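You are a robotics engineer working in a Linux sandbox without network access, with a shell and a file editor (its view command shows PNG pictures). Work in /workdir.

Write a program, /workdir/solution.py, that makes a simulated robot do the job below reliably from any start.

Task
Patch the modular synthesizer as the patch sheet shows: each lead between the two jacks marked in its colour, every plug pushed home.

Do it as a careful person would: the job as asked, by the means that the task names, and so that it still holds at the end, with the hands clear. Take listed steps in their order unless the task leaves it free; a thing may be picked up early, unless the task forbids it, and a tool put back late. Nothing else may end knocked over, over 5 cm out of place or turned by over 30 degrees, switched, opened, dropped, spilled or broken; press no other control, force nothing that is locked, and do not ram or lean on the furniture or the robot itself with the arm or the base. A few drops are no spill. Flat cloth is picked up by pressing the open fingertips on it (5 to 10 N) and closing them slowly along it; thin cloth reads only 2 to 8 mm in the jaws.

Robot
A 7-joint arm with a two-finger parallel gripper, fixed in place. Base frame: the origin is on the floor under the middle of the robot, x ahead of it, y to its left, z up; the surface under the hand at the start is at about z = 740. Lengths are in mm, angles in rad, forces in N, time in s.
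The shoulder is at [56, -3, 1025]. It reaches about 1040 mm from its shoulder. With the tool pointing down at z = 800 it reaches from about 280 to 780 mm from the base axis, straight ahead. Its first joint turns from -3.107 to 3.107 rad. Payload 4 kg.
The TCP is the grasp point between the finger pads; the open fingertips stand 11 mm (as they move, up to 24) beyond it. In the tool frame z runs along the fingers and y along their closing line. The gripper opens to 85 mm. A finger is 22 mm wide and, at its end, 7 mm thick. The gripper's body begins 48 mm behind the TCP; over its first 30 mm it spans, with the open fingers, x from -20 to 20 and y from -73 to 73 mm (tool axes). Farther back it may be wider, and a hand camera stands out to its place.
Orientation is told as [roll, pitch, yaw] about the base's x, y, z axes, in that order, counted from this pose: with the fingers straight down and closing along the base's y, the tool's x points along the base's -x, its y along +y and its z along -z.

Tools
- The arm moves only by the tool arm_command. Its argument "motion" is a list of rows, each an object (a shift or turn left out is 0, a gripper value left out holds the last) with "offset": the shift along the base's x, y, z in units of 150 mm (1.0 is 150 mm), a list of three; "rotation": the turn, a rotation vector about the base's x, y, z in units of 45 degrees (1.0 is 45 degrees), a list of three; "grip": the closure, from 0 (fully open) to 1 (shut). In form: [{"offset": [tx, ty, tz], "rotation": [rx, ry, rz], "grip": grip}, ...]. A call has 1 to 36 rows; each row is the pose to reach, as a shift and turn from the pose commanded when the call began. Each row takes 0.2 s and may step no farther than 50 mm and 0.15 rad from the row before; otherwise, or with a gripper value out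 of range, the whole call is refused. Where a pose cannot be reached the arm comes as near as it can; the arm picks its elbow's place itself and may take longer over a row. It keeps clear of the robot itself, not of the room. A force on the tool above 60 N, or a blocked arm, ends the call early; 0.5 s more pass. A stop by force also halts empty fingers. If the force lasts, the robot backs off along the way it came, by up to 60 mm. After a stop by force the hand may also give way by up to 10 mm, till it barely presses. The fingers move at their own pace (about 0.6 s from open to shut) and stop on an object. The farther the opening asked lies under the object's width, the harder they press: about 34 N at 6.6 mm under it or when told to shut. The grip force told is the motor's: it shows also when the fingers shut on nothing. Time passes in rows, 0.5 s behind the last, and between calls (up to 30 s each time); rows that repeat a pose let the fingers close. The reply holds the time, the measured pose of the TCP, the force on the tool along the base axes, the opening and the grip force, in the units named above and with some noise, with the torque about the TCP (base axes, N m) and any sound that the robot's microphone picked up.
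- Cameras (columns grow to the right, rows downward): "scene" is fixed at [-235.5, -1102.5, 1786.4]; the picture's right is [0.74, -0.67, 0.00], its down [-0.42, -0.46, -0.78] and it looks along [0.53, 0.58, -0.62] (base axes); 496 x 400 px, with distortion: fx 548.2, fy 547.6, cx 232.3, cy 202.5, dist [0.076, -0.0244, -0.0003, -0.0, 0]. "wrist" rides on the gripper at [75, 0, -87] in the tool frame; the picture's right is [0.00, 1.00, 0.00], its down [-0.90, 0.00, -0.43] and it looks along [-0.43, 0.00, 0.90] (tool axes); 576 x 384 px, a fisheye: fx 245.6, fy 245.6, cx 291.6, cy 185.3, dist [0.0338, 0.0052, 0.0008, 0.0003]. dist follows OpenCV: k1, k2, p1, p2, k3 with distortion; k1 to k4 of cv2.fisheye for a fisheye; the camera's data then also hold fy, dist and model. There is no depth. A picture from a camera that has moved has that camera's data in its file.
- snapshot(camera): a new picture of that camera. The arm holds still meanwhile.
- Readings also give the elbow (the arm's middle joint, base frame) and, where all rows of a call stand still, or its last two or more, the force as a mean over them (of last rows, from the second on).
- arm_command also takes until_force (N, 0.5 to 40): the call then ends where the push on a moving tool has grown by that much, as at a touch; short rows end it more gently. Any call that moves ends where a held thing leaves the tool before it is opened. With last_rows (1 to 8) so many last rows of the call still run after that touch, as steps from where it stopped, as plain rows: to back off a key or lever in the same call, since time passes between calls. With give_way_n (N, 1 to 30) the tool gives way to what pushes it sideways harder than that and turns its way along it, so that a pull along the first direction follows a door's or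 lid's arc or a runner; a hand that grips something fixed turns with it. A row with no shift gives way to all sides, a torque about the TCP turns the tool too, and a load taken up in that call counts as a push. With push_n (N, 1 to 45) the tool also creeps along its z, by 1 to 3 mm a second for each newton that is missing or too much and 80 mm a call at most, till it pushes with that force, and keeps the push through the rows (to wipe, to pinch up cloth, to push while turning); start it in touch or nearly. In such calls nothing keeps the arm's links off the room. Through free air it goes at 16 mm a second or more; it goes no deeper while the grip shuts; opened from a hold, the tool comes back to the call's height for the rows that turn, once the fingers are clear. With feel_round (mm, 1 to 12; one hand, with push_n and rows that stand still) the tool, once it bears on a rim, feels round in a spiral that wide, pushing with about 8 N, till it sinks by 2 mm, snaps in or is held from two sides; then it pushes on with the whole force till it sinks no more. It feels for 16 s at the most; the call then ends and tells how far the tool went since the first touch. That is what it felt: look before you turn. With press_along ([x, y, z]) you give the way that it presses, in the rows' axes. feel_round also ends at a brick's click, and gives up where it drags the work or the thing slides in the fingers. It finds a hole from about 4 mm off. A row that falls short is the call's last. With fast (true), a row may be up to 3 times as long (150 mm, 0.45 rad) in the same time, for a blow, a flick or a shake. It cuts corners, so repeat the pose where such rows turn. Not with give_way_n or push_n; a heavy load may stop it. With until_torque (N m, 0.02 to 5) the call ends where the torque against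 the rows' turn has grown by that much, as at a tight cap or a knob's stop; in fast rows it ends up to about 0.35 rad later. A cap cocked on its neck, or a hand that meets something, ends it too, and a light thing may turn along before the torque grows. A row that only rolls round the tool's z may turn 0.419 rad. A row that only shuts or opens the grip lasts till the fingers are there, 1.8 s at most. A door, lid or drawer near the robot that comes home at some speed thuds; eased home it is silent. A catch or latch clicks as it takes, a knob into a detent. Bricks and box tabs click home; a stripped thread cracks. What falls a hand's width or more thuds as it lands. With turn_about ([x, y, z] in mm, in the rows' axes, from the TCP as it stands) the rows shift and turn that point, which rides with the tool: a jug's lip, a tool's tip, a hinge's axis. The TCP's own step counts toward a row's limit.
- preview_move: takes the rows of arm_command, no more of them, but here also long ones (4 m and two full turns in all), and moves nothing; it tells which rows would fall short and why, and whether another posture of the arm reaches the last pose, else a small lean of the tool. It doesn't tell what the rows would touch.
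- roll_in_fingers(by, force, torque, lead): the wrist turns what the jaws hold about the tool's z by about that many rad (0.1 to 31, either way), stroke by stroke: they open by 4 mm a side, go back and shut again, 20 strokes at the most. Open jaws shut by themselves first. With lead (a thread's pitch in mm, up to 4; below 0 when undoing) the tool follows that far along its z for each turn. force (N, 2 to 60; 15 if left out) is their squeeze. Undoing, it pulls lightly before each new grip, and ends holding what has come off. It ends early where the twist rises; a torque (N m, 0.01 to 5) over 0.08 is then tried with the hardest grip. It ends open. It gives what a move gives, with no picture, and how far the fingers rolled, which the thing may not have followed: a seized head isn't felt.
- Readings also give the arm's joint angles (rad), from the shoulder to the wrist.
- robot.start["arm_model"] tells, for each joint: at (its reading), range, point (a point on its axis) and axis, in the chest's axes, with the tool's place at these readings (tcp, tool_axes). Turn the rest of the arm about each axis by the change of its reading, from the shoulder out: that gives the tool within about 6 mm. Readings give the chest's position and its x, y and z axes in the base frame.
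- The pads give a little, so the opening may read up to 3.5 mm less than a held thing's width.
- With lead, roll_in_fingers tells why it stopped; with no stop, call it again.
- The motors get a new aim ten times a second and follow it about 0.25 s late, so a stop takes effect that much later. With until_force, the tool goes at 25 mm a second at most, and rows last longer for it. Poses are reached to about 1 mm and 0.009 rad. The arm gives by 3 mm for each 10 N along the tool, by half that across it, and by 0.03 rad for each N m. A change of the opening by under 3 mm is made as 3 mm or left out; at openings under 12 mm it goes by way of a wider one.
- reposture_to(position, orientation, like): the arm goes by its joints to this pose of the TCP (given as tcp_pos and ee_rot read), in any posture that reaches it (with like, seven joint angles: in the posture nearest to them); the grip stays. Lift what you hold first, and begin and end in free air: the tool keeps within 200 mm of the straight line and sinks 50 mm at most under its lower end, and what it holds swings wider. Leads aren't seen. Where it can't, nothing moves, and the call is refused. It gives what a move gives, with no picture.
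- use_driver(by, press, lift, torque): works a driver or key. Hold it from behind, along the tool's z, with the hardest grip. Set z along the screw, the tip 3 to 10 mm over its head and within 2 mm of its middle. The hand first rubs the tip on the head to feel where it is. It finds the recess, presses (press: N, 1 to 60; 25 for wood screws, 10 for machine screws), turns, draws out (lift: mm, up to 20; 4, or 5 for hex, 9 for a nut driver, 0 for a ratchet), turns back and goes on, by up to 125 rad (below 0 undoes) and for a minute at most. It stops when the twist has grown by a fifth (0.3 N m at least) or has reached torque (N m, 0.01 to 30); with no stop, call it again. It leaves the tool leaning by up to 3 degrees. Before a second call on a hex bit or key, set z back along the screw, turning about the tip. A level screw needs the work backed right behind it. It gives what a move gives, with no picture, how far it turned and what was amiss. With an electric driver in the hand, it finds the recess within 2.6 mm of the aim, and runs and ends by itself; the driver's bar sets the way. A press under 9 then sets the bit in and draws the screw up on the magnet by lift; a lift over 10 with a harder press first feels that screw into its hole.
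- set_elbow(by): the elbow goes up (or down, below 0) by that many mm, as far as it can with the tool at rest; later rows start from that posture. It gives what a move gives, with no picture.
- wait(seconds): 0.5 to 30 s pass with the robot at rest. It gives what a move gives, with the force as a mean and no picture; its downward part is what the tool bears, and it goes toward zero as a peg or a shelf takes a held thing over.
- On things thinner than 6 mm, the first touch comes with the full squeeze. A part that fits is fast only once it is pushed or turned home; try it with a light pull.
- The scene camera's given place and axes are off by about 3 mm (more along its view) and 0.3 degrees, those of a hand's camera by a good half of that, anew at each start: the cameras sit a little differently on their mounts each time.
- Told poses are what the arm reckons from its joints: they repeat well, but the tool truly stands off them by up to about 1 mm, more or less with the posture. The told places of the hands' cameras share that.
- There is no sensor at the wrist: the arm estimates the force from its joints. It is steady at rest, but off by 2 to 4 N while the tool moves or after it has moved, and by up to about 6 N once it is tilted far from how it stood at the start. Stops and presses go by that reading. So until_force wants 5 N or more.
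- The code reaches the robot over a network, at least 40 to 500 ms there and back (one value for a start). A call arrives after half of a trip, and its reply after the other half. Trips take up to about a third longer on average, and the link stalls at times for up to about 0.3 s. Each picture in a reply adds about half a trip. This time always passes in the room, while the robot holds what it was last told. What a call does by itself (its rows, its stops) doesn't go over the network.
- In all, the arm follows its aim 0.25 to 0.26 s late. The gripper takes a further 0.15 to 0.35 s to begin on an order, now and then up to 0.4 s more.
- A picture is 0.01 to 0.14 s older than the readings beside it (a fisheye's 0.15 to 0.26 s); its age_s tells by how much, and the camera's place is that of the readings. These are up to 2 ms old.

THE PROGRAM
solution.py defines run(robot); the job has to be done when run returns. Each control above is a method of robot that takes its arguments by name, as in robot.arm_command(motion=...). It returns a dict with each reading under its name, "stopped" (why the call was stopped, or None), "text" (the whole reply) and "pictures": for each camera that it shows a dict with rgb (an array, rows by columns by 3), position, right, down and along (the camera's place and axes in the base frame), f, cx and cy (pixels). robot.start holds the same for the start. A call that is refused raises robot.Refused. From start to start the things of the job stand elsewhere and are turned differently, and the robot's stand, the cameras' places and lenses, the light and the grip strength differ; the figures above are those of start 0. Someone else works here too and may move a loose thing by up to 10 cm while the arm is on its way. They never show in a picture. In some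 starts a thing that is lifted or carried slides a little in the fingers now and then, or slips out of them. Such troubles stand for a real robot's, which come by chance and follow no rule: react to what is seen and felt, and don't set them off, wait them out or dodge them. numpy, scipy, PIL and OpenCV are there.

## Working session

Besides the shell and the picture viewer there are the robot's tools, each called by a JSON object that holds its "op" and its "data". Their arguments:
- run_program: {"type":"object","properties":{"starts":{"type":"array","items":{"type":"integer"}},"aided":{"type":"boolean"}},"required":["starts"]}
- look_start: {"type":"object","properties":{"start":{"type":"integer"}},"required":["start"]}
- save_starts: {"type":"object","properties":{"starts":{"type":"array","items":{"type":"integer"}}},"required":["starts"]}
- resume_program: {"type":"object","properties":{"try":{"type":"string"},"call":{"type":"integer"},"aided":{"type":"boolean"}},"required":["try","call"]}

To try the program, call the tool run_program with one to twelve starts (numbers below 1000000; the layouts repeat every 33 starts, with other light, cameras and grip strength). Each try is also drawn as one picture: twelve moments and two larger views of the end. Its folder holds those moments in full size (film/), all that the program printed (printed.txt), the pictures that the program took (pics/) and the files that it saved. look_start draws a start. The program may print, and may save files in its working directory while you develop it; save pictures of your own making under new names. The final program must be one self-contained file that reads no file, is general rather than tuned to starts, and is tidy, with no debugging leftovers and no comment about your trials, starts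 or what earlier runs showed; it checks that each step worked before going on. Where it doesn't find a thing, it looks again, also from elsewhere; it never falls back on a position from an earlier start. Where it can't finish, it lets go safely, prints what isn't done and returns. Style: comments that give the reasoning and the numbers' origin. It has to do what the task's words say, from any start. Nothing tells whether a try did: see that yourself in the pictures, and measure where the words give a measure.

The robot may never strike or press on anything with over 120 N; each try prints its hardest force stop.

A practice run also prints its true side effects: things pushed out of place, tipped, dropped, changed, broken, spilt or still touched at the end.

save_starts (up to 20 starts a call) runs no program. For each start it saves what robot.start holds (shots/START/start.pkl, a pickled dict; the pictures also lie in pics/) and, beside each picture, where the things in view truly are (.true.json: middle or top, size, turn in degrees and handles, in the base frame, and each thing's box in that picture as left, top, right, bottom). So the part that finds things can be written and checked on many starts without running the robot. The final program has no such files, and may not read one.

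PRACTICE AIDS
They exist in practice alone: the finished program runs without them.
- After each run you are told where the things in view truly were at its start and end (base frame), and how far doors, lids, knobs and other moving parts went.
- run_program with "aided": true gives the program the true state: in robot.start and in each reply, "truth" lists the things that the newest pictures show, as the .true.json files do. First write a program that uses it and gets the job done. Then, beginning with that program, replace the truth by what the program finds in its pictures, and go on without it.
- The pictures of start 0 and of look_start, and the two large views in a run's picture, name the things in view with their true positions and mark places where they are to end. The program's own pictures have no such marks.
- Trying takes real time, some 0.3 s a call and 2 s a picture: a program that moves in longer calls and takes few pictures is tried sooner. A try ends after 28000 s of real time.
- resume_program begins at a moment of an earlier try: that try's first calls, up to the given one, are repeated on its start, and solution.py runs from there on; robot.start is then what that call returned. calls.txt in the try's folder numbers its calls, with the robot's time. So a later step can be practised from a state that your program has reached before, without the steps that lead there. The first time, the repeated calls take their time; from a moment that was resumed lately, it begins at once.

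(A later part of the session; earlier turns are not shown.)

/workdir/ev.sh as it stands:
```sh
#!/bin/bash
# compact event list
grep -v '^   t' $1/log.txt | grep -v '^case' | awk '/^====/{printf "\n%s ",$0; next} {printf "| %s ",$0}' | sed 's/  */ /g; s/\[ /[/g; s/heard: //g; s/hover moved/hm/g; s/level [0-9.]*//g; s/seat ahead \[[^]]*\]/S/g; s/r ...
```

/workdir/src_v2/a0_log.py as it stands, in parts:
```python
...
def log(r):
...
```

{"op": "run_program", "data": {"starts": [35,45,64,102]}}

```text
start 35: the program ran to its end; ended at 1029 s after 482 calls; force stops 0; side effects: none; picture: runs/021_start35/film.png
truly, at the start (base frame, mm): red synthesizer lead middle [626.0, -179.0, 750.0]; red mini jack plug middle [695.0, -282.0, 753.0], turned -139.0 degrees; orange synthesizer lead middle [177.0, -669.0, 750.0]; orange mini jack plug middle [279.0, -739.0, 753.0], turned -132.0 degrees; orange mini jack plug middle [259.0, -762.0, 753.0], turned -131.0 degrees; blue synthesizer lead middle [254.0, -582.0, 750.0]; blue mini jack plug middle [356.0, -652.0, 753.0], turned -132.0 degrees; blue mini jack plug middle [336.0, -675.0, 753.0], turned -131.0 degrees; purple synthesizer lead middle [216.0, -626.0, 750.0]; purple mini jack plug middle [317.0, -696.0, 753.0], turned -132.0 degrees; purple mini jack plug middle [297.0, -718.0, 753.0], turned -131.0 degrees; yellow synthesizer lead middle [670.0, -141.0, 750.0]; yellow mini jack plug middle [762.0, -224.0, 753.0], turned -139.0 degrees; yellow mini jack plug middle [739.0, -244.0, 753.0], turned -139.0 degrees; green synthesizer lead middle [292.0, -539.0, 750.0]; green mini jack plug middle [394.0, -609.0, 753.0], turned -132.0 degrees
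truly, at the end (base frame, mm): red synthesizer lead middle [522.0, -246.0, 788.0]; red mini jack plug middle [566.0, -354.0, 810.0], turned -136.0 degrees; red mini jack plug middle [612.0, -309.0, 844.0], turned -136.0 degrees; orange synthesizer lead middle [410.0, -359.0, 798.0]; orange mini jack plug middle [489.0, -428.0, 844.0], turned -136.0 degrees; orange mini jack plug middle [459.0, -458.0, 844.0], turned -136.0 degrees; blue synthesizer lead middle [427.0, -334.0, 777.0]; blue mini jack plug middle [474.0, -443.0, 810.0], turned -136.0 degrees; blue mini jack plug middle [535.0, -384.0, 810.0], turned -135.0 degrees; purple synthesizer lead middle [389.0, -384.0, 787.0]; purple mini jack plug middle [428.0, -488.0, 844.0], turned -136.0 degrees; purple mini jack plug middle [504.0, -413.0, 810.0], turned -135.0 degrees; yellow synthesizer lead middle [473.0, -294.0, 807.0]; yellow mini jack plug middle [520.0, -398.0, 844.0], turned -136.0 degrees; yellow mini jack plug middle [581.0, -339.0, 844.0], turned -136.0 degrees; green synthesizer lead middle [348.0, -406.0, 778.0]
All 14 plugs are home.

start 45: the program ran to its end; ended at 1446 s after 706 calls; force stops 0; side effects: none; picture: runs/021_start45/film.png
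truly, at the start (base frame, mm): red synthesizer lead middle [416.0, -194.0, 750.0]; red mini jack plug middle [513.0, -270.0, 753.0], turned -135.0 degrees; red mini jack plug middle [492.0, -291.0, 753.0], turned -135.0 degrees; orange synthesizer lead middle [-36.0, -657.0, 750.0]; orange mini jack plug middle [60.0, -734.0, 753.0], turned -135.0 degrees; orange mini jack plug middle [39.0, -755.0, 753.0], turned -135.0 degrees; blue synthesizer lead middle [46.0, -575.0, 750.0]; blue mini jack plug middle [143.0, -652.0, 753.0], turned -135.0 degrees; blue mini jack plug middle [121.0, -673.0, 753.0], turned -135.0 degrees; purple synthesizer lead middle [5.0, -616.0, 750.0]; purple mini jack plug middle [102.0, -693.0, 753.0], turned -135.0 degrees; purple mini jack plug middle [80.0, -714.0, 753.0], turned -135.0 degrees; yellow synthesizer lead middle [457.0, -153.0, 750.0]; yellow mini jack plug middle [554.0, -229.0, 753.0], turned -135.0 degrees; yellow mini jack plug middle [533.0, -250.0, 753.0], turned -135.0 degrees; green synthesizer lead middle [87.0, -535.0, 750.0]
truly, at the end (base frame, mm): red synthesizer lead middle [286.0, -221.0, 789.0]; red mini jack plug middle [340.0, -323.0, 810.0], turned -132.0 degrees; red mini jack plug middle [382.0, -275.0, 844.0], turned -131.0 degrees; orange synthesizer lead middle [177.0, -347.0, 797.0]; orange mini jack plug middle [241.0, -435.0, 844.0], turned -132.0 degrees; orange mini jack plug middle [269.0, -403.0, 844.0], turned -131.0 degrees; blue synthesizer lead middle [198.0, -316.0, 777.0]; blue mini jack plug middle [255.0, -419.0, 810.0], turned -132.0 degrees; blue mini jack plug middle [311.0, -355.0, 810.0], turned -131.0 degrees; purple synthesizer lead middle [165.0, -366.0, 788.0];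 purple mini jack plug middle [212.0, -467.0, 844.0], turned -132.0 degrees; purple mini jack plug middle [283.0, -387.0, 810.0], turned -131.0 degrees; yellow synthesizer lead middle [243.0, -269.0, 809.0]; yellow mini jack plug middle [297.0, -371.0, 844.0], turned -132.0 degrees; yellow mini jack plug middle [354.0, -307.0, 844.0], turned -131.0 degrees; green synthesizer lead middle [124.0, -394.0, 778.0]
blue lead, jack 6 from the left: stopped in row 4: the held thing left the tool; the commanded pose is now the measured one
blue lead, jack 6 from the left: the blue plug did not find its jack
All 14 plugs are home.

start 64: the program ran to its end; ended at 1126 s after 508 calls; force stops 0; side effects: none; picture: runs/021_start64/film.png
truly, at the start (base frame, mm): red synthesizer lead middle [381.0, 7.0, 750.0]; red mini jack plug middle [504.0, 22.0, 753.0], turned -90.0 degrees; red mini jack plug middle [504.0, -8.0, 753.0], turned -90.0 degrees; orange synthesizer lead middle [385.0, -630.0, 750.0]; orange mini jack plug middle [509.0, -625.0, 753.0], turned -95.0 degrees; orange mini jack plug middle [506.0, -655.0, 753.0], turned -95.0 degrees; blue synthesizer lead middle [395.0, -514.0, 750.0]; blue mini jack plug middle [518.0, -509.0, 753.0], turned -95.0 degrees; blue mini jack plug middle [516.0, -539.0, 753.0], turned -95.0 degrees; purple synthesizer lead middle [390.0, -572.0, 750.0]; purple mini jack plug middle [514.0, -567.0, 753.0], turned -95.0 degrees; purple mini jack plug middle [511.0, -597.0, 753.0], turned -95.0 degrees; yellow synthesizer lead middle [381.0, 65.0, 750.0]; yellow mini jack plug middle [504.0, 80.0, 753.0], turned -90.0 degrees; yellow mini jack plug middle [504.0, 50.0, 753.0], turned -90.0 degrees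; green synthesizer lead middle [400.0, -457.0, 750.0]
truly, at the end (base frame, mm): red synthesizer lead middle [351.0, -77.0, 787.0]; red mini jack plug middle [456.0, -126.0, 810.0], turned -92.0 degrees; red mini jack plug middle [458.0, -62.0, 844.0], turned -92.0 degrees; orange synthesizer lead middle [346.0, -252.0, 798.0]; orange mini jack plug middle [451.0, -275.0, 844.0], turned -92.0 degrees; orange mini jack plug middle [453.0, -233.0, 844.0], turned -91.0 degrees; blue synthesizer lead middle [342.0, -210.0, 778.0]; blue mini jack plug middle [452.0, -254.0, 810.0], turned -92.0 degrees; blue mini jack plug middle [455.0, -169.0, 810.0], turned -91.0 degrees; purple synthesizer lead middle [350.0, -272.0, 788.0]; purple mini jack plug middle [450.0, -318.0, 844.0], turned -92.0 degrees; purple mini jack plug middle [453.0, -212.0, 810.0], turned -91.0 degrees; yellow synthesizer lead middle [349.0, -146.0, 803.0]; yellow mini jack plug middle [454.0, -190.0, 844.0], turned -93.0 degrees; yellow mini jack plug middle [457.0, -105.0, 844.0], turned -92.0 degrees; green synthesizer lead middle [336.0, -317.0, 778.0]
All 14 plugs are home.

start 102: the program ran to its end; ended at 1182 s after 493 calls; force stops 0; side effects: none; picture: runs/021_start102/film.png
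truly, at the start (base frame, mm): red synthesizer lead middle [193.0, 487.0, 750.0]; orange synthesizer lead middle [650.0, 17.0, 750.0]; orange mini jack plug middle [718.0, 120.0, 753.0], turned -40.0 degrees; orange mini jack plug middle [741.0, 101.0, 753.0], turned -40.0 degrees; blue synthesizer lead middle [562.0, 92.0, 750.0]; blue mini jack plug middle [630.0, 195.0, 753.0], turned -40.0 degrees; blue mini jack plug middle [653.0, 176.0, 753.0], turned -40.0 degrees; purple synthesizer lead middle [606.0, 55.0, 750.0]; purple mini jack plug middle [674.0, 158.0, 753.0], turned -40.0 degrees; purple mini jack plug middle [697.0, 138.0, 753.0], turned -40.0 degrees; yellow synthesizer lead middle [153.0, 528.0, 750.0]; yellow mini jack plug middle [229.0, 625.0, 753.0], turned -45.0 degrees; yellow mini jack plug middle [250.0, 604.0, 753.0], turned -45.0 degrees; green synthesizer lead middle [518.0, 130.0, 750.0]; green mini jack plug middle [586.0, 233.0, 753.0], turned -40.0 degrees; green mini jack plug middle [609.0, 214.0, 753.0], turned -40.0 degrees
truly, at the end (base frame, mm): red synthesizer lead middle [227.0, 357.0, 794.0]; red mini jack plug middle [279.0, 455.0, 844.0], turned -43.0 degrees; red mini jack plug middle [326.0, 411.0, 810.0], turned -43.0 degrees; orange synthesizer lead middle [346.0, 248.0, 797.0]; orange mini jack plug middle [435.0, 310.0, 844.0], turned -43.0 degrees; orange mini jack plug middle [404.0, 339.0, 844.0], turned -43.0 degrees; blue synthesizer lead middle [313.0, 272.0, 777.0]; blue mini jack plug middle [419.0, 324.0, 810.0], turned -43.0 degrees; blue mini jack plug middle [357.0, 382.0, 810.0], turned -42.0 degrees; purple synthesizer lead middle [364.0, 237.0, 787.0]; purple mini jack plug middle [466.0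, 280.0, 844.0], turned -43.0 degrees; purple mini jack plug middle [388.0, 353.0, 810.0], turned -42.0 degrees; yellow synthesizer lead middle [262.0, 321.0, 814.0]; yellow mini jack plug middle [373.0, 368.0, 844.0], turned -43.0 degrees; yellow mini jack plug middle [310.0, 426.0, 844.0], turned -43.0 degrees; green synthesizer lead middle [390.0, 195.0, 778.0]
red lead, jack 1 from the left: the fingers closed to 0.0 mm, not on one cable
red lead, jack 4 from the left: the red lead is caught
All 14 plugs are home.
```

```bash
cd /workdir; ./ev.sh runs/021_start45 | cut -c1-2200; echo; ./ev.sh runs/021_start102 | tail -6 | cut -c1-3000
```

```text
| sheet 0.90 [368. -158. 740.] | [6, 4, 2, -2, 5, 0, 3, 1, -7, -4, -6, -3, -5, -1] 
==== jack 6 green | notes [0.99 0.56 0.08 8.62 3.09 0.03] [263. -59. 758.] -2 [0.99 0.56 0.08 8.62 3.09 0.03] [263. -59. 758.] -2 [0.98 0.58 0.08 8.39 3. 0.02] [234. -61. 757.] -1 | found green [234. -61. 754.] h-5 p0 [263. -59. 754.] h-4 p0 | drag to [219. 102. 754.] | pinched 2.7 at [227. 12. 754.] touch 752.2 | notes [0.98 0.56 0.08 8.18 3.11 0.02] [259. -5. 758.] -2 [0.98 0.56 0.08 8.19 3.11 0.02] [259. -5. 757.] -2 [0.97 0.5 0.07 8.05 3.62 0.01] [222. 23. 758.] -2 | found green [222. 23. 754.] h-6 p0 [259. -5. 754.] h2 p0 | hm 0.7 m0.99 | picked w=10.8 touch 750.8 r 0.8 m [4. 0.1 21.9] tilt 10 | slip -0.9 w=10.5 | felt 6 depth 7.0 off [1.7 -7. 0. ] | S F [-0.7 5.1 -0.8] depth 12.0 snap | S F [1.3 7.8 0.3] depth 11.9 
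==== jack 4 green | notes [0.98 0.54 0.08 8.77 3.49 0.02] [237. 21. 756.] -0 [0.98 0.54 0.08 8.77 3.5 0.02] [237. 21. 756.] -0 | found green [237. 21. 754.] h-25 p0 | drag to [207. 89. 754.] | pinched 3.2 at [219. 61. 754.] touch 749.7 | notes [0.98 0.63 0.06 8.84 3.09 0.03] [223. 47. 757.] 0 [0.98 0.63 0.06 8.84 3.1 0.03] [223. 46. 757.] 0 | found green [223. 47. 754.] h-29 p0 | hm 0.4 m0.98 | picked w=10.5 touch 750.7 r 0.7 m [2.6 -0.4 21.7] tilt 10 | slip 0.1 w=10.5 | felt 4 depth 6.9 off [1.8 -6.9 -0.1] | S F [0. 4.1 -1.3] depth 12.3 snap | S F [-0.2 9.9 1.7] depth 12.4 
==== jack 2 blue | notes [0.98 0.61 0.14 8.43 2.61 -0.1 ] [292. -57. 758.] -2 [0.98 0.61 0.14 8.41 2.6 -0.1 ] [292. -57. 758.] -2 [0.98 0.63 0.14 8.44 2.59 -0.11] [322. -55. 758.] -2 | found blue [292. -57. 754.] h-5 p0 [322. -55. 754.] h-5 p0 | hm 0.8 m0.99 | picked w=10.8 touch 751.1 r 1.2 m [3.5 -0.6 21.6] tilt 10 | slip -0.9 w=10.5 | felt 2 depth 6.9 off [1.6 -6.9 0.5] | S F [-0.5 0.9 -0.9] depth 11.8 snap | S F [-2.3 7.8 1.9] depth 12.0 
==== jack -2 blue | notes [0.99 0.6 0.23 8.31 2.94 -0.12] [278. 2. 758.] -1 [0.99 0.6 0.23 8.31 2.94 -0.12] [278. 2. 758.] -1 | found blue [278. 2. 754.] h-45 p0 | hm 0.7 m0.99 | picked w=11.1 touch 751.0 r 1.1 m [3.6 -0.3 21.7] tilt 10 | TROUBLE stopped in row 4: the held thing left the tool; the commanded pose is now the measured one | gap -2 None 0.46 | gap -2 None 0.47 | gap -2 None 0.44 | notes [0.99 0.58 0.19 8.68 3.09 -0.09] [272. 4. 759.] -1 [0.99 0.58 0.19 8.67 3.09 -0.09] [272. 4. 759.] -1 [0.99 0.58 0.19 8.68 3.09 -0.09] [272. 4. 759.] -1 | found blue [272. 4. 759.] h-43 p0 | hm 2.1 m0.99 | picked w=11.1 touch 751.1 r 0.0 m [4.2 -0.2 19.5] tilt 10 | slip -0.7 w=11.1 | felt -2 depth 1.5 off [4.7 -1.5 4.7] | slip -1.2 w=10.5 | felt -2 depth 2.4 off [-4.1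 -2.4 -0.4] | TROUBLE the blue plug did not find its jack | gap -2 None 0.46 | gap -2 None 0.47 | gap -2 None 0.45 | notes [0.99 0.62 0.23 8.84 2.84 -0.15] [268. -2. 758.] 2 [0.99 0.62 0.23 8.84 2.84 -0.15] [268. -2. 758.] 2 | found blue [268. -2. 754.] h-42 p0 | drag to [200. 108. 754.] | pinched 2.4 at [202. 78. 751.] touch 749.3 | notes [0.99 0.59 0.22 8.8 2.85 -0.12] [251. 19. 758.] -1 | found blue [251. 19. 754.] h-37 p0 | hm 0.3 m0.99 | picked w=11.1 touch 750.8 r 0.9 m [3.4 -0.3 21.7] tilt 10 | slip -0.4 w=11.1 | felt -2 depth 7.7 off [1.9 -7.7 -0.9] | S F [0.3 12.3 -2.9] depth 12.1 snap | S F [-0.5 10.5 0.3] depth 12.1 
==== jack 5 purple | notes [0.98 0.65 0.15 8.88 2.67 -0.07] [350. -54. 756.] -2 [0.98 0.65 0.15 8.88 2.67 -0.07] [350. -54. 756.] -2 [0.98 0.68 0.16 9.23 2.72 -0.06] [380. -51. 756.] -2 | found purple [350. -54. 754.] h-5 p0 [380. -51. 754.] h-5 p0 | drag to [344. 20. 754.] | pinched 3.2 at [346. -10. 754.] touch 750.2 | notes [0.98 0.65 0.11 8.95 2.86 0.02] [345. -27. 757.] -1 [0.98 0.65 0.11 8.95 2.86 0.02] [345. -27. 757.] -1 [0.98 0.68 0.09 9.01 2.59 -0.01] [379. -43. 757.] -2 | found purple [345. -27. 754.] h-7 p0 [379. -43. 754.] h-4 p0 | drag to [335. 77. 754.] | pinched 3.2 at [337. 47. 753.] touch 750.1 | notes [0.98 0.66 0.12 8.82 2.48 -0.02] [337. 1. 757.] -3 [0.98 0.6 0.12 8.78 2.78 -0. ] [377. -22. 757.] -3 [0.98 0.6 0.12 8.78 2.78 -0. ] [377. -22. 757.] -3 | found purple [337. 1. 754.] h-6 p0 [377. -22. 754.] h-3 p0 | hm 1.1 m0.99 | picked w=10.8 touch 750.9 r 1.0 m [3.2 0.7 21.7] tilt 10 | slip -0.7 w=10.5 | felt 5 depth 7.2 off [2. -7.2 -0.2] | S F [0.7 3.2 -1. ] depth 12.2 snap | S F [1. 8.7 0.5] depth 12.2 
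==== jack 0 purple | notes [0.99 0.63 0.16 9.42 2.84 -0.07] [303. 47. 759.] -1 [0.99 0.63 0.16 9.42 2.84 -0.07] [303. 47. 759.] -1 | found purple [303. 47. 759.] h-54 p0 | hm 2.0 m0.99 | picked w=11.1 touch 750.8 r 0.0 m [3.6 0.6 19.8] tilt 10 | slip 0.1 w=11.1 | felt 0 depth 2.5 off [-2.1 -2.5 -2.1] | slip 0.1 w=10.5 | felt 0 depth 10.8 off [-0. -10.8 -0.3] | S F [-1.1 0.2 -0.8] depth 17.8 | S F [-0.6 4.1 -0.7] depth 18.7 | gap 0 None 0.37 | gap 0 None 0.38 | gap 0 None 0.33 | notes [0.77 0.74 0.08 4.76 1.1 -0.01] [108. 161. 781.] 1 | notes | notes | notes | notes | notes [0.79 0.57 0.09 6.98 2.61 -0.02] [10. 28. 761.] 26 | notes | notes | notes | fish [45. 101. 815.] [45. 110. 895.] [260. 110. 855.] [245. 131. 780.] | pinched 3.2 at [45. 101. 793.] touch 740.0 | notes [0.98 0.66 0.13 8.93 2.59 -0.05] [285. 55. 758.] 3 [0.98 0.66 0.13 8.93 2.59 -0.05] [285. 55. 758.] 3 | found purple [285. 55. 754.] h-26 p0 | drag to [251. 121. 754.] | pinched 3.2 at [264. 94. 760.] touch 749.8 | notes [0.99 0.69 0.12 9.41 2.61 0.01] [266. 80. 758.] -1 [0.99 0.69 0.13 9.42 2.61 0.01] [266. 80. 758.] -1 | found purple [266. 80. 754.] h-24 p0 | drag to [234. 147. 754.] | pinched 2.7 at [247. 120. 757.] touch 749.6 | notes [0.98 0.63 0.08 9.76 3. 0.01] [250. 106. 758.] -1 [0.98 0.63 0.08 9.76 3.01 0.01] [250. 106. 758.] -1 [0.98 0.63 0.08 9.76 3.01 0.01] [250. 106. 758.] -1 | found purple [250. 106. 754.] h-22 p0 | hm 0.7 m0.99 | picked w=10.5 touch 750.5 r 0.6 m [3.1 1.1 21.8] tilt 10 | slip -0.2 w=10.5 | felt 0 depth 7.6 off [1.6 -7.6 -0.7] | S F [0. 5.5 -1. ] depth 12.4 snap | S F [0.3 7. 1.1] depth 12.4 
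==== jack 3 orange | notes [0.93 0.59 0.05 5.03 2.01 0.32] [407. -51. 756.] -1 [0.92 0.59 0.01 5.58 2.55 0.27] [437. -49. 756.] -2 [0.92 0.59 0.01 5.58 2.55 0.27] [437. -49. 756.] -2 | found orange [407. -51. 754.] h-6 p0 [437. -49. 754.] h-6 p0 | hm 1.6 m0.95 | picked w=10.8 touch 751.2 r 1.3 m [3.1 -0.8 22. ] tilt 10 | slip -0.2 w=10.5 | felt 3 depth 7.2 off [1.6 -7.2 -1.1] | S F [-1.2 5.6 -0.7] depth 12.4 snap | S F [-1.9 8.4 0.6] depth 12.5 
==== jack 1 orange | notes [9.700e-01 6.600e-01 1.000e-02 1.054e+01 2.910e+00 2.100e-01] [235. 113. 758.] -3 [9.700e-01 6.600e-01 1.000e-02 1.054e+01 2.910e+00 2.100e-01] [235. 113. 758.] -3 | found orange [235. 113. 754.] h-60 p0 | hm 1.4 m0.97 | picked w=11.1 touch 750.5 r 0.6 m [2.6 -0.3 21.7] tilt 10 | slip 0.3 w=11.1 | felt 1 depth 7.1 off [1.6 -7.1 -0.5] | S F [1.1 5.8 -1. ] depth 11.8 snap | S F [-0.9 7.2 -1. ] depth 12.4 
==== jack -7 red | notes [0.94 0.68 -0.01 8.36 2.81 0.45] [-240. -81. 757.] -1 [0.94 0.68 -0.01 8.36 2.81 0.45] [-240. -81. 757.] -1 [0.83 0.66 0.04 8.17 2.69 0.42] [-210. -79. 757.] -7 | found red [-210. -79. 754.] h-2 p0 [-240. -81. 754.] h-4 p0 | drag to [-238. 97. 754.] | pinched 2.7 at [-214. 10. 750.] touch 752.2 | notes [0.98 0.71 -0. 8.73 2.66 0.5 ] [-222. 7. 756.] -1 [0.98 0.71 -0. 8.73 2.67 0.5 ] [-222. 7. 756.] -1 [0.98 0.64 -0.01 9.1 3.56 0.44] [-245. -19. 756.] -2 | found red [-222. 7. 754.] h-8 p0 [-245. -19. 754.] h-11 p0 | hm 1.0 m0.99 | picked w=10.5 touch 750.3 r 0.4 m [3.3 0.2 22. ] tilt 10 | slip -0.9 w=10.5 | felt -7 depth 6.2 off [2.9 -6.2 -0.1] | S F [0.1 3.5 -0.9] depth 11.6 snap | S F [0.1 8.5 1.4] depth 11.8 
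==== jack -4 red | notes [0.98 0.69 -0.01 9.18 2.77 0.42] [-234. 13. 755.] -3 [0.98 0.69 -0.01 9.18 2.77 0.42] [-234. 13. 755.] -3 | found red [-234. 13. 754.] h22 p0 | fish [-201. 91. 774.] [-201. 110. 880.] [-260. 110. 840.] [-249. 126. 778.] | pinched 2.7 at [-201. 91. 752.] touch 747.4 | notes [0.96 0.67 -0. 9.84 4.91 0.3 ] [-296. 59. 758.] 1 | found red [-296. 59. 754.] h34 p0 | drag to [-222. 153. 754.] | pinched 2.7 at [-259. 106. 759.] touch 749.7 | notes [0.98 0.64 -0. 9.18 3.31 0.37] [-262. 107. 757.] -3 [0.98 0.64 -0. 9.17 3.32 0.37] [-262. 107. 757.] -3 | found red [-262. 107. 754.] h39 p0 | hm 1.9 m0.96 | picked w=10.8 touch 750.4 r 0.5 m [3.2 -0. 21.9] tilt 10 | slip -1.4 w=10.8 | felt -4 depth 6.8 off [1.6 -6.8 -0. ] | S F [-0.7 2.6 -1.1] depth 11.6 snap | S F [-1.3 8.5 1.2] depth 12.1 
==== jack -6 pink | notes [0.99 0.83 0.08 10.39 2.17 0.04] [-326. -86. 757.] -4 [0.99 0.83 0.08 10.41 2.17 0.04] [-326. -86. 757.] -4 [0.99 0.83 0.08 10.48 2.19 0.03] [-327. -86. 757.] -3 | found pink [-326. -86. 754.] h-4 p0 [-356. -88. 754.] h-4 p0 | hm 1.0 m0.98 | picked w=10.8 touch 751.0 r 1.1 m [3. -0.8 21.3] tilt 10 | slip 0.1 w=10.8 | room 2.3 lean [10. 25.] | felt -6 depth 7.7 off [2.3 -7.7 0.3] | S F [2.2 4.7 -1.6] depth 12.6 snap | S F [1.2 6.7 0.3] depth 12.7 
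==== jack -3 pink | notes [0.97 0.77 0.08 10.69 3.32 -0.04] [-323. -17. 757.] 0 [0.97 0.77 0.08 10.69 3.32 -0.04] [-323. -17. 757.] 0 | found pink [-323. -17. 754.] h43 p0 | drag to [-232. 30. 754.] | pinched 2.7 at [-247. 55. 760.] touch 750.2 | notes [0.97 0.85 0.06 10.8 2.31 0. ] [-317. -22. 758.] 3 [0.97 0.85 0.06 10.82 2.32 0. ] [-317. -22. 758.] 2 [0.97 0.85 0.06 10.82 2.33 0. ] [-317. -22. 758.] 2 | found pink [-317. -22. 754.] h43 p0 | drag to [-188. 142. 754.] | pinched 2.7 at [-249. 57. 760.] touch 749.4 | notes [0.98 0.8 0.07 10.63 2.41 -0. ] [-253. 61. 758.] -4 [0.98 0.8 0.06 10.66 2.42 0. ] [-253. 61. 757.] -3 | found pink [-253. 61. 754.] h38 p0 | hm 2.8 m0.98 | picked w=11.1 touch 750.5 r 0.6 m [3.3 -0.5 21.5] tilt 10 | slip -0.4 w=11.1 | felt -3 depth 8.4 off [1.7 -8.4 0.1] | S F [0.8 3.9 -1.3] depth 13.1 snap | S F [1.6 8.1 -0.1] depth 13.2 
==== jack -5 yellow | notes [0.97 0.73 -0.01 9.02 2.09 0.57] [-268. -83. 756.] -3 [0.97 0.73 -0.01 9.02 2.08 0.57] [-268. -83. 756.] -3 [0.97 0.73 -0.01 9.02 2.08 0.57] [-268. -83. 756.] -3 | found yellow [-268. -83. 754.] h-4 p0 [-297. -84. 754.] h0 p0 | hm 0.8 m0.97 | picked w=10.5 touch 750.9 r 1.0 m [3. -0.1 21.3] tilt 10 | slip -0.9 w=10.5 | felt -5 depth 7.2 off [1.9 -7.2 0.4] | S F [0.4 4.6 -0.3] depth 12.7 snap | S F [-1. 8.4 1.9] depth 12.7 
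==== jack -1 yellow | notes [9.800e-01 7.500e-01 -1.000e-02 1.109e+01 3.050e+00 3.300e-01] [-259. -15. 756.] -4 [9.80e-01 7.50e-01 -1.00e-02 1.11e+01 3.05e+00 3.30e-01] [-259. -15. 756.] -3 | found yellow [-259. -15. 754.] h27 p0 | hm 1.7 m0.97 | picked w=11.1 touch 750.4 r 0.5 m [2.8 0.3 21.9] tilt 10 | slip -0.7 w=11.1 | felt -1 depth 7.6 off [0.9 -7.6 0.1] | S F [-0.2 2.7 -0.2] depth 12.8 snap | S F [0.4 9.1 1.3] depth 12.9 
==== check | gap -7 0.0 0.02 | gap -6 -1.0 0.04 | gap -5 -2.25 0.09 | gap -4 0.25 0.01 | gap -3 0.0 0.03 | gap -2 -0.25 0.08 | gap -1 -0.5 0.06 | gap 0 0.0 0.14 | gap 1 0.5 0.04 | gap 2 0.5 0.08 | gap 3 -0.5 0.04 | gap 4 0.25 0.12 | gap 5 0.0 0.11 | gap 6 0.5 0.13 

==== jack -4 red | notes [0.82 0.62 0.04 8.49 2.8 -0.12] [-185. -6. 743.] -4 | found red [-185. -6. 746.] h21 p0 | fish [-150. 81. 761.] [-150. 110. 905.] [-260. 110. 865.] [-243. 135. 781.] | pinched 2.8 at [-150. 81. 739.] touch 742.9 | TROUBLE the red lead is caught | notes [0.98 0.68 -0.01 9.51 3.36 0.37] [-241. 74. 750.] -0 [0.98 0.68 -0.01 9.5 3.38 0.38] [-241. 74. 750.] -0 | found red [-241. 74. 754.] h73 p0 | hm 1.5 m0.97 | picked w=10.9 touch 749.2 r -0.7 m [3.5 0.7 22.1] tilt 10 | slip -1.4 w=10.9 | felt -4 depth 11.0 off [2.9 -11. -2. ] | S F [-0.3 9.8 -0.7] depth 15.3 snap | S F [-0.9 11.1 -1.2] depth 15.3 
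==== jack -6 pink | notes [0.99 0.78 0.08 10.93 2.53 0.02] [-330. -78. 750.] -2 [0.99 0.78 0.08 10.92 2.53 0.02] [-330. -78. 750.] -2 [0.98 0.79 0.08 10.12 2.8 0.04] [-360. -79. 750.] -3 | found pink [-330. -78. 754.] h-2 p0 [-360. -79. 754.] h-2 p0 | hm 1.4 m0.98 | picked w=10.9 touch 749.2 r -0.7 m [3.9 0.2 22. ] tilt 10 | slip -0.4 w=10.4 | room 2.2 lean [10. 25.] | felt -6 depth 10.5 off [2.7 -10.5 -1.5] | S F [-0.2 5.2 -0.1] depth 14.9 snap | S F [1.4 9.9 1.2] depth 15.3 
==== jack -3 pink | notes [9.700e-01 7.500e-01 9.000e-02 1.094e+01 3.160e+00 1.000e-02] [-319. 5. 750.] -1 [9.700e-01 7.500e-01 9.000e-02 1.094e+01 3.170e+00 1.000e-02] [-319. 5. 750.] -1 | found pink [-319. 5. 754.] h43 p0 | drag to [-164. 146. 754.] | pinched 2.8 at [-242. 76. 752.] touch 748.6 | notes [9.900e-01 8.400e-01 7.000e-02 1.089e+01 2.360e+00 1.000e-02] [-251. 73. 750.] -2 [0.99 0.84 0.07 10.9 2.37 0.02] [-251. 73. 750.] -2 | found pink [-251. 73. 754.] h42 p0 | drag to [-200. 128. 754.] | pinched 3.6 at [-220. 106. 749.] touch 748.2 | notes [0.98 0.8 0.06 10.98 2.5 0.02] [-252. 79. 751.] -2 | found pink [-252. 79. 754.] h33 p0 | drag to [-207. 138. 754.] | pinched 3.6 at [-226. 115. 747.] touch 748.6 | notes [9.800e-01 7.700e-01 6.000e-02 1.115e+01 2.670e+00 1.000e-02] [-254. 90. 750.] -1 | found pink [-254. 90. 754.] h34 p0 | drag to [-209. 149. 754.] | pinched 3.6 at [-228. 126. 747.] touch 748.4 | notes [9.800e-01 7.900e-01 7.000e-02 1.091e+01 2.590e+00 1.000e-02] [-254. 105. 750.] -1 | found pink [-254. 105. 754.] h34 p0 | hm 0.5 m0.98 | picked w=10.4 touch 750.0 r 0.1 m [2.9 0.1 21.6] tilt 10 | slip 0.1 w=10.4 | felt -3 depth 10.3 off [3.1 -10.3 -1.4] | S F [-0.7 2.2 -1.4] depth 15.7 snap | S F [0.5 9.2 0.5] depth 15.9 
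==== jack -5 yellow | notes [0.97 0.69 -0.01 9.45 2.56 0.42] [-301. -74. 750.] -2 [0.97 0.72 -0.01 9.48 2.34 0.37] [-273. -77. 750.] -2 [0.97 0.69 -0.01 9.46 2.56 0.42] [-301. -74. 750.] -2 | found yellow [-273. -77. 754.] h-2 p0 [-301. -74. 754.] h2 p0 | hm 1.3 m0.96 | picked w=10.9 touch 749.4 r -0.5 m [4.2 0.2 21.7] tilt 10 | slip -0.4 w=10.4 | felt -5 depth 10.1 off [3. -10.1 -1.1] | S F [1.6 3. -0.8] depth 15.3 snap | S F [-1. 10.5 0.4] depth 15.3 
==== jack -1 yellow | notes [9.700e-01 6.800e-01 -1.000e-02 1.001e+01 2.750e+00 3.900e-01] [-245. 21. 750.] -2 [0.97 0.68 -0.01 10. 2.75 0.39] [-245. 21. 750.] -1 | found yellow [-245. 21. 754.] h32 p0 | hm 0.3 m0.97 | picked w=10.4 touch 749.3 r -0.7 m [3.6 -0.1 21.9] tilt 10 | slip -0.7 w=10.4 | felt -1 depth 9.9 off [3.3 -9.9 -0.8] | S F [0.3 4.6 0.9] depth 14.9 snap | S F [0.2 6.2 -0.9] depth 15.0 
==== check | gap -7 3.0 0.02 | gap -6 0.75 0.03 | gap -5 1.25 0.02 | gap -4 2.5 0.04 | gap -3 2.25 0.05 | gap -2 2.0 0.05 | gap -1 2.5 0.02 | gap 0 2.0 0.01 | gap 1 2.75 0.03 | gap 2 2.5 0.03 | gap 3 2.25 0.03 | gap 4 1.5 0.02 | gap 5 2.75 0.01 | gap 6 2.5 0.02 
```

View /workdir/runs/021_start102/film.png

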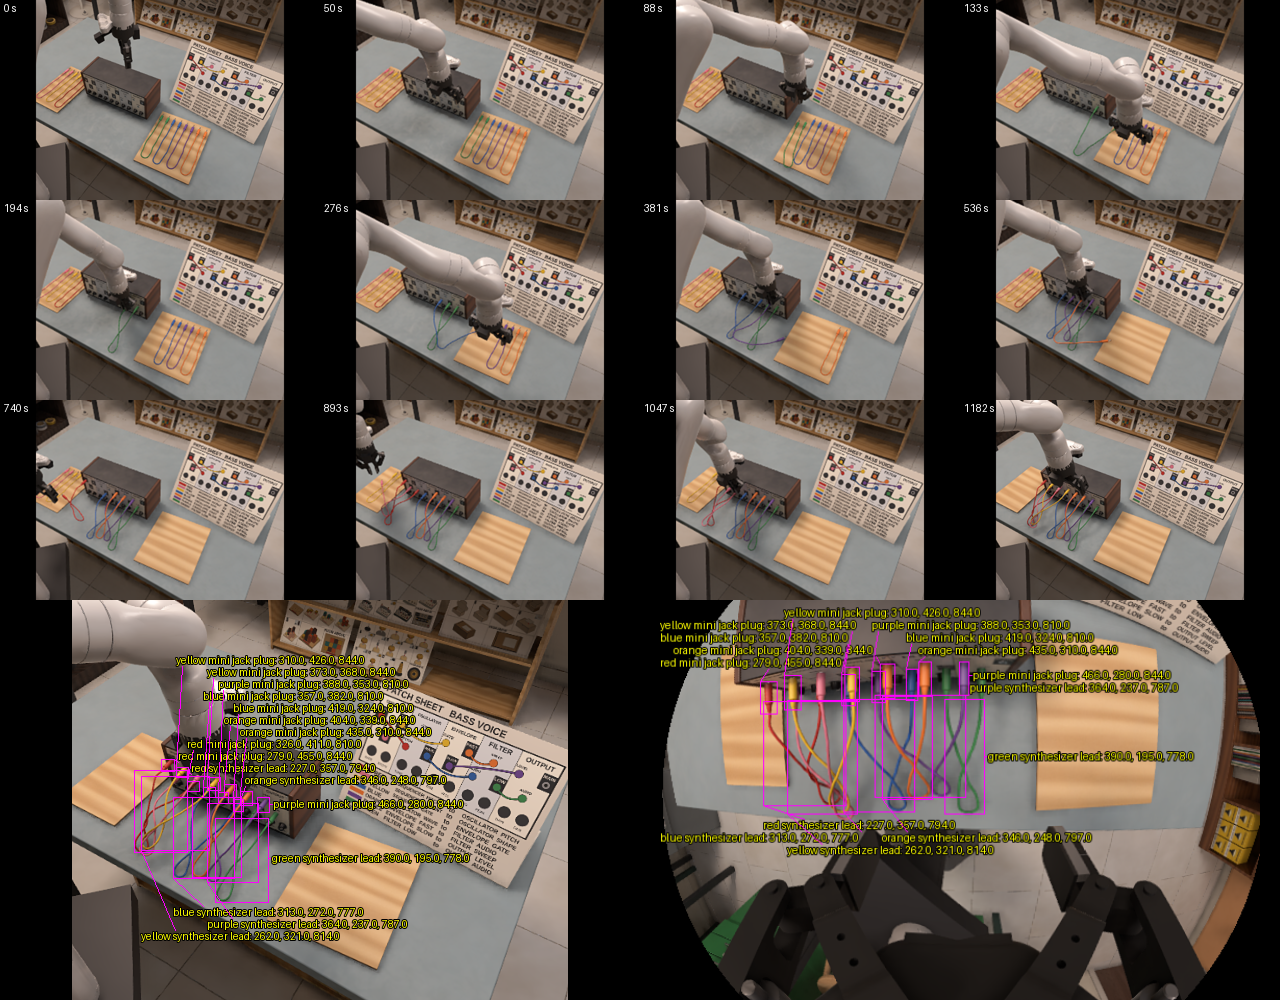

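```bash
cd /workdir && cat > ev.sh <<'E'
#!/bin/bash
# compact event list
grep -v '^   t' $1/log.txt | grep -v '^case' | grep -v '^notes' | awk '/^====/{printf "\n%s ",$0; next} {printf "| %s ",$0}' | sed 's/  */ /g; s/\[ /[/g; s/heard: //g; s/hover moved/hm/g; s/seat ahead \[[^]]*\] F \[[^]]*\] depth/S/g; s/ tilt 10 / /g; s/| room 3.0 lean \[10. 0.\] //g; s/\. / /g; s/\.\]/]/g; s/==== jack/==/g; s/found [a-z]* /f /g; s/ p0 / /g'; echo
E
./ev.sh runs/021_start102 | head -11 | cut -c1-1200; ./ev.sh runs/021_start35 | cut -c1-900;  ./ev.sh runs/021_start64 | cut -c1-900; grep -n -B6 -A3 "is caught" runs/021_start102/log.txt | cut -c1-330
```

```text
| sheet 0.90 [408 -133 740] | [6, 4, 2, -2, 5, 0, 3, 1, -7, -4, -6, -3, -5, -1] 
== 6 green | f [227 -32 754] h2 [256 -34 754] h3 | drag to [240 55 754] | pinched 3.1 at [229 11 747] touch 750.8 | f [229 10 754] h7 [257 -5 754] h6 | hm 0.8 m0.96 | picked w=10.4 touch 749.3 r -0.6 m [2.9 -0.9 21.5] | slip 0.6 w=10.4 | felt 6 depth 9.5 off [3 -9.5 -1 ] | S 14.2 snap | S 15.1 
== 4 green | f [235 23 754] h-23 | drag to [183 148 754] | pinched 2.8 at [194 120 742] touch 740.4 | f [224 47 754] h-29 | hm 2.4 m0.96 | picked w=10.9 touch 749.1 r -0.8 m [3.8 -0.5 21.8] | slip -0.9 w=10.4 | felt 4 depth 10.1 off [2.9 -10.1 -1.8] | S 14.9 snap | S 15.0 
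== 2 blue | f [284 -36 754] h3 [314 -38 754] h3 | hm 1.2 m0.97 | picked w=10.9 touch 749.4 r -0.5 m [4 -0.1 21.6] | slip -0.4 w=10.4 | felt 2 depth 9.6 off [2.8 -9.6 -1.2] | S 14.6 snap | S 15.2 
== -2 blue | f [278 6 754] h-45 | hm 2.6 m0.98 | picked w=11.2 touch 749.1 r -0.8 m [3.7 -0.6 22.2] | slip 0.3 w=11.2 | felt -2 depth 11.5 off [3.4 -11.5 -1.6] | S 15.7 snap | S 15.8 
== 5 purple | f [342 -39 754] h3 [372 -40 754] h3 | hm 1.2 m0.98 | picked w=10.4 touch 749.2 r -0.8 m [3 0.1 21.7] | slip -0.2 w=10.4 | felt 5 depth 10.0 off [2.8 -10 -1.3] | S 15.4 snap | S 15.4 
== 0 purple | f [200 105 746] h-35 | drag to [152 162 754] | pinched 3.1 at [173 140 739] touch 740.5 | f [191 129 746] h-45 | hm 3.1 m0.98 | picked w=10.4 touch 741.4 r -0.5 m [3.9 -0.4 21.9] | slip 0.3 w=10.4 | felt 0 depth 8.2 off [3 -8.2 -0.5] | S 10.6 | S 11.5 | S 14.9 snap | S 15.8 
== 3 orange | f [400 -40 754] h3 [430 -42 754] h3 | hm 1.7 m0.96 | picked w=10.9 touch 749.2 r -0.7 m [3.6 -0.5 21.8] | slip -0.4 w=10.4 | felt 3 depth 10.7 off [2.6 -10.7 -1.1] | S 15.3 snap | S 15.4 
== 1 orange | f [222 109 754] h-55 | hm 3.0 m0.84 | picked w=11.2 touch 749.3 r -0.6 m [4 0.1 21.7] | slip 0.6 w=11.2 | felt 1 depth 10.0 off [3.1 -10 -0.8] | S 14.6 snap | S 15.4 
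== -7 red | f [-213 -74 754] h-2 [-244 -75 754] h-2 | drag to [-245 218 754] | pinched 0.0 at [-220 131 742] touch 751.4 | TROUBLE the fingers closed to 0.0 mm, not on one cable | f [-214 -74 754] h-2 [-244 -73 754] h-0 | hm 1.6 m0.96 | picked w=10.9 touch 749.3 r -0.7 m [3.6 0.3 22.5] | slip -0.2 w=10.4 | felt -7 depth 9.6 off [3.1 -9.6 -1.6] | S 15.1 snap | S 15.3 
== -4 red | f [-185 -6 746] h21 | fish [-150 81 761] [-150 110 905] [-260 110 865] [-243 135 781] | pinched 2.8 at [-150 81 739] touch 742.9 | TROUBLE the red lead is caught | f [-241 74 754] h73 | hm 1.5 m0.97 | picked w=10.9 touch 749.2 r -0.7 m [3.5 0.7 22.1] | slip -1.4 w=10.9 | felt -4 depth 11.0 off [2.9 -11 -2 ] | S 15.3 snap | S 15.3 
| sheet 0.90 [400 -150 740] | [6, 4, 2, -2, 5, 0, 3, 1, -7, -4, -6, -3, -5, -1] 
== 6 green | f [216 -49 754] h4 [246 -52 754] h4 | drag to [236 69 754] | pinched 2.7 at [220 11 751] touch 751.1 | f [223 9 754] h11 [250 -9 754] h10 | hm 0.9 m0.98 | picked w=10.5 touch 749.4 r -0.5 m [3.1 -0.6 21.4] | slip -0.2 w=10.5 | felt 6 depth 8.9 off [1.3 -8.9 -0.8] | S 13.8 snap | S 13.8 
== 4 green | f [228 22 754] h-21 | drag to [179 147 754] | pinched 2.4 at [190 119 747] touch 740.7 | f [218 47 754] h-27 | hm 1.6 m0.97 | picked w=10.8 touch 749.5 r -0.4 m [3.5 -0.4 22 ] | slip 0.3 w=10.5 | felt 4 depth 8.7 off [1.1 -8.7 -1.4] | S 13.9 snap | S 14.0 
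== 2 blue | f [273 -54 754] h4 [303 -57 754] h4 | hm 0.6 m0.98 | picked w=10.5 touch 749.2 r -0.7 m [3.2 0.3 22.1] | slip 0.6 w=10.5 | felt 2 depth 8.3 off [0.8 -8.3 -0.6] | S 13.9 snap | S 13.9 
== -2 blue | f [267 -5 754] h-41 | hm 1.1 m0.99 | picked w=11.1 touch 749.6 r -0.3 m [2.8 -0.1 22.1] | slip 0.3 w=10.8 | felt -2 depth 8.3 off [0.3 -8.3 -1.1] | S 13.7 snap | S 13.7 
== 5 purple | f [330 -59 754] h4 [360 -61 754] h4 | hm 0.8 m0.99 | picked w=10.5 touch 749.7 r -0.3 m [3.1 0.3 21.9] | slip -0.4 w=10.5 | felt 5 depth 8.5 off [0.8 -8.5 -0.8] | S 13.5 snap | S 13.6 
== 0 purple | f [198 107 746] h-34 | drag to [153 167 754] | pinched 3.3 at [172 143 742] touch 740.7 | f [194 135 746] h-44 | hm 1.1 m0.98 | picked w=10.5 touch 741.5 r -0.4 m [3.6 0.5 21.8] | slip 0.3 w=10.5 | felt 0 depth 8.3 off [0.7 -8.3 -0.5] | S 13.5 snap | S 13.9 
== 3 orange | f [419 -66 754] h3 | drag to [424 8 754] | pinched 2.7 at [422 -22 750] touch 751.1 | f [420 -36 754] h3 | hm 0.7 m0.92 | picked w=10.5 touch 749.5 r -0.4 m [3.4 0.4 22 ] | slip 0.6 w=10.5 | felt 3 depth 9.0 off [1.6 -9 -0.8] | S 14.1 snap | S 14.2 
== 1 orange | f [275 53 754] h-66 | hm 2.0 m0.87 | picked w=10.5 touch 749.5 r -0.4 m [3 -0 21.5] | slip 0.6 w=10.5 | felt 1 depth 8.9 off [0.2 -8.9 -0.7] | S 14.1 snap | S 14.1 
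== -7 red | f [-229 -26 754] h-3 [-259 -27 754] h-4 | drag to [-246 45 754] | pinched 3.6 at [-232 18 751] touch 748.6 | f [-235 1 754] h-12 [-260 -10 754] h-7 | hm 0.7 m0.97 | picked w=10.5 touch 749.6 r -0.4 m [4.1 0.3 21.6] | slip 0.1 w=10.5 | felt -7 depth 8.7 off [1 -8.7 -0.8] | S 14.0 snap | S 14.1 
== -4 red | f [-248 19 754] h25 | hm 0.9 m0.97 | picked w=10.8 touch 749.6 r -0.3 m [2.5 -0.4 21.6] | slip -0.4 w=10.8 | felt -4 depth 9.8 off [1.4 -9.8 -1.7] | S 13.7 snap | S 13.7 
== -6 pink | f [-344 -33 754] h-4 [-374 -35 754] h-4 | hm 0.7 m0.98 | picked w=10.5 touch 749.5 r -0.4 m [3.4 -0.3 21.6] | slip -0.2 w=10.5 | room 2.3 lean [10 25] | felt -6 depth 9.1 off [1 -9.1 -0.4] | S 14.2 snap | S 14.2 
== -3 pink | f [-340 21 754] h49 | drag to [-216 73 754] | pinched 2.7 at [-229 100 756] touch 748.6 | f [-333 13 754] h47 | drag to [-200 134 754] | pinched 2.7 at [-269 76 753] touch 748.5 | f [-266 75 754] h46 | hm 1.6 m0.97 | picked w=11.1 touch 749.7 r -0.2 m [3.7 0.1 21.5] | slip 0.1 w=11.1 | felt -3 depth 10.3 off [1.3 -10.3 -1 ] | S 14.6 snap | S 14.6 
== -5 yellow | f [-286 -28 754] h-3 [-315 -30 754] h0 | hm 0.8 m0.97 | picked w=10.5 touch 749.5 r -0.5 m [2.9 -0.5 21.6] | slip -0.2 w=10.5 | felt -5 depth 8.5 off [1.5 -8.4 -0.7] | S 14.0 snap | S 14.1 
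== -1 yellow | f [-285 12 754] h37 | hm 0.7 m0.97 | picked w=10.5 touch 749.5 r -0.4 m [3.3 0.4 21.5] | slip -0.7 w=10.5 | felt -1 depth 8.7 off [0.7 -8.7 -0.8] | S 14.1 snap | S 14.1 
==== check | gap -7 1.0 0.02 | gap -6 0.5 0.03 | gap -5 -1.25 0.11 | gap -4 1.0 0.03 | gap -3 0.25 0.06 | gap -2 0.25 0.04 | gap -1 0.25 0.10 | gap 0 0.5 0.03 | gap 1 1.25 0.07 | gap 2 0.75 0.03 | gap 3 0.25 0.07 | gap 4 0.0 0.03 | gap 5 0.5 0.02 | gap 6 1.0 0.05 
| sheet 0.89 [415 -184 740] | [6, 4, 2, -2, 5, 0, 3, 1, -7, -4, -6, -3, -5, -1] 
== 6 green | f [237 -64 754] h-3 [267 -62 754] h-3 | drag to [243 85 754] | pinched 2.3 at [232 11 748] touch 750.9 | f [238 9 754] h2 [266 -10 754] h4 | hm 0.6 m0.98 | picked w=10.3 touch 749.6 r -0.3 m [4.1 -0 21.8] | slip -1.2 w=10.3 | felt 6 depth 7.4 off [-0.9 -7.4 -0.4] | S 9.5 | S 13.6 snap | S 13.6 
== 4 green | f [241 22 754] h-25 | hm 0.9 m0.97 | picked w=10.3 touch 749.6 r -0.3 m [3.2 0.3 21.7] | slip -1.2 w=10.3 | felt 4 depth 8.3 off [-1.4 -8.3 -0.9] | S 13.6 snap | S 13.7 
== 2 blue | f [294 -60 754] h-3 [324 -59 754] h-3 | hm 0.9 m0.98 | picked w=10.3 touch 749.6 r -0.3 m [3.1 0 21.7] | slip -1.2 w=10.3 | felt 2 depth 8.9 off [-1 -8.9 -0.7] | S 13.7 snap | S 13.8 
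== -2 blue | f [267 16 754] h-45 | hm 0.4 m0.98 | picked w=10.3 touch 749.5 r -0.5 m [3.7 -1.2 21.9] | slip -0.9 w=10.3 | felt -2 depth 7.6 off [-1 -7.6 -1.9] | S 11.6 | S 13.2 snap | S 13.4 
== 5 purple | f [353 -58 754] h-3 [383 -56 754] h-3 | hm 0.7 m0.99 | picked w=10.3 touch 749.7 r -0.2 m [3 0 21.6] | slip -1.7 w=10.3 | room 2.5 lean [10 -20] | felt 5 depth 8.6 off [-1 -8.6 -1.7] | S 12.9 snap | S 13.8 
== 0 purple | f [201 94 746] h-31 | drag to [159 155 754] | pinched 2.8 at [176 131 744] touch 740.8 | f [196 122 746] h-39 | drag to [144 174 754] | pinched 2.1 at [166 154 746] touch 740.7 | f [189 151 747] h-57 p6 | hm 0.9 m0.97 | picked w=10.3 touch 740.5 r -0.3 m [3.3 -0.5 19.9] | slip -0.7 w=10.3 | felt 0 depth 7.3 off [-0.9 -7.3 -0.3] | S 12.1 snap | S 13.3 
== 3 orange | f [411 -55 754] h-3 [441 -53 754] h-3 | drag to [406 20 754] | pinched 2.8 at [408 -10 749] touch 751.1 | f [408 -25 754] h-4 [440 -41 754] h-1 | hm 0.7 m0.96 | picked w=10.3 touch 749.5 r -0.4 m [3.3 -0.5 21.5] | slip -0.7 w=10.3 | felt 3 depth 8.7 off [-1.4 -8.7 -2.1] | S 10.6 | S 14.4 snap | S 14.6 
== 1 orange | f [232 118 754] h-59 | hm 1.3 m0.86 | picked w=11.3 touch 749.7 r -0.2 m [3.4 -0.4 21.7] | slip 0.1 w=11.3 | felt 1 depth 7.7 off [-1.1 -7.7 -0.2] | S 13.4 snap | S 13.9 
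== -7 red | f [-207 -32 754] h3 [-236 -30 754] h2 | drag to [-201 103 754] | pinched 3.2 at [-203 43 748] touch 748.6 | f [-204 27 754] h3 [-235 6 754] h-3 | hm 0.9 m0.98 | picked w=10.3 touch 749.6 r -0.3 m [3.9 0.1 21.8] | slip -0.9 w=10.3 | felt -7 depth 7.2 off [-0.6 -7.2 -0.3] | S 8.8 | S 13.1 snap | S 13.2 
== -4 red | f [-231 18 754] h22 | drag to [-257 136 754] | pinched 2.8 at [-201 86 748] touch 748.6 | f [-251 58 754] h23 | drag to [-211 121 754] | pinched 3.2 at [-231 98 749] touch 748.7 | f [-239 83 754] h33 | drag to [-193 140 754] | pinched 3.2 at [-213 118 748] touch 748.6 | f [-231 106 754] h52 | hm 1.8 m0.97 | picked w=10.8 touch 749.4 r -0.5 m [3.6 0.3 21.8] | slip -2.2 w=10.8 | room 2.7 lean [10 -5] | felt -4 depth 7.8 off [-0.3 -7.8 -1.6] | S 12.3 snap | S 13.2 
== -6 pink | f [-322 -27 754] h2 [-352 -26 754] h1 | hm 0.6 m0.99 | picked w=10.3 touch 749.6 r -0.4 m [4.5 0.4 21.7] | slip -1.4 w=10.3 | room 1.8 lean [10 25] | felt -6 depth 7.9 off [-0.9 -7.9 -2 ] | S 13.0 snap | S 13.0 
== -3 pink | f [-307 24 754] h51 | drag to [-351 175 754] | pinched 2.8 at [-227 90 751] touch 748.7 | f [-377 166 747] h66 p8 | drag to [-294 141 754] | pinched 3.2 at [-336 183 752] touch 749.1 | f [-334 135 754] h66 | hm 1.9 m0.99 | picked w=10.3 touch 749.4 r -0.5 m [3.9 0.3 21.6] | slip -1.4 w=10.3 | felt -3 depth 7.2 off [-0.7 -7.2 -0.3] | S 9.5 | S 13.5 snap | S 13.7 
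== -5 yellow | f [-264 -29 754] h1 [-294 -28 754] h2 | hm 0.7 m0.98 | picked w=10.8 touch 749.5 r -0.5 m [3.9 -0.4 21.9] | slip -1.4 w=10.3 | felt -5 depth 8.3 off [-0.8 -8.3 -1 ] | S 13.4 snap | S 13.5 
== -1 yellow | f [-269 9 754] h38 | hm 1.4 m0.97 | picked w=11.3 touch 749.6 r -0.3 m [2.8 0.3 21.5] | slip -2.2 w=11.3 | room 1.8 lean [10 5] | felt -1 depth 8.6 off [-0.6 -8.6 -3 ] | S 12.9 snap | S 12.9 
==== check | gap -7 1.75 0.02 | gap -6 1.0 0.04 | gap -5 2.75 0.08 | gap -4 1.25 0.02 | gap -3 1.0 0.04 | gap -2 0.75 0.02 | gap -1 1.0 0.02 | gap 0 0.75 0.01 | gap 1 1.5 0.01 | gap 2 1.0 0.03 | gap 3 1.25 0.06 | gap 4 0.25 0.03 | gap 5 1.25 0.01 | gap 6 1.25 0.02 
361-   t=715.7 p=[226.5, 398.2, 767.8] f=[1.8, 0.0, -0.6] w=17.9 j=[1.2, 0.6, -0.0, 2.2, 0.3, -0.0, -0.3]  
362-   t=717.3 p=[226.8, 399.0, 766.2] f=[2.2, 0.2, -0.7] w=17.9 j=[1.2, 0.6, 0.0, 2.2, 0.3, -0.0, -0.3] stopped in row 3: the force on the tool changed by as much as was asked; the commanded pose now lies on the row's line, as far along as the tool got stopped in row 3: the force on the tool changed by as much as was asked; the
363-   t=718.4 p=[225.5, 397.8, 766.2] f=[1.6, -0.7, 0.0] w=17.9 j=[1.2, 0.6, 0.0, 2.2, 0.3, -0.0, -0.3]  
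364-   t=719.9 p=[225.5, 398.0, 766.3] f=[1.7, -0.7, 0.0] w=2.8 j=[1.2, 0.6, 0.0, 2.2, 0.3, -0.0, -0.3]  mean force: [1.64, -0.77, -0.01]
365-pinched 2.8 at [-150.   81.  739.] touch 742.9
366-   t=730.9 p=[159.4, 430.4, 899.1] f=[5.3, -1.1, -5.4] w=3.1 j=[1.1, 0.4, -0.3, 1.8, 0.2, 0.8, -0.2] stopped in row 15: the force on the tool changed by as much as was asked; the commanded pose now lies on the row's line, as far along as the tool got stopped in row 15: the force on the tool changed by as much as was asked; t
367:TROUBLE the red lead is caught
368-   t=733.3 p=[160.2, 429.9, 898.8] f=[2.0, -0.3, -0.4] w=17.9 j=[1.1, 0.4, -0.3, 1.8, 0.2, 0.8, -0.2]  mean force: [2.56, -0.64, -1.63]
369-   t=734.7 p=[157.1, 431.4, 930.3] f=[1.4, -1.4, -0.6] w=17.9 j=[1.1, 0.4, -0.3, 1.8, 0.2, 0.9, -0.2]  
370-   t=735.8 p=[157.1, 431.4, 930.3] f=[0.8, -0.9, -0.9] w=17.9 j=[1.1, 0.4, -0.3, 1.8, 0.2, 0.9, -0.2]  mean force: [0.81, -0.89, -0.95]
```

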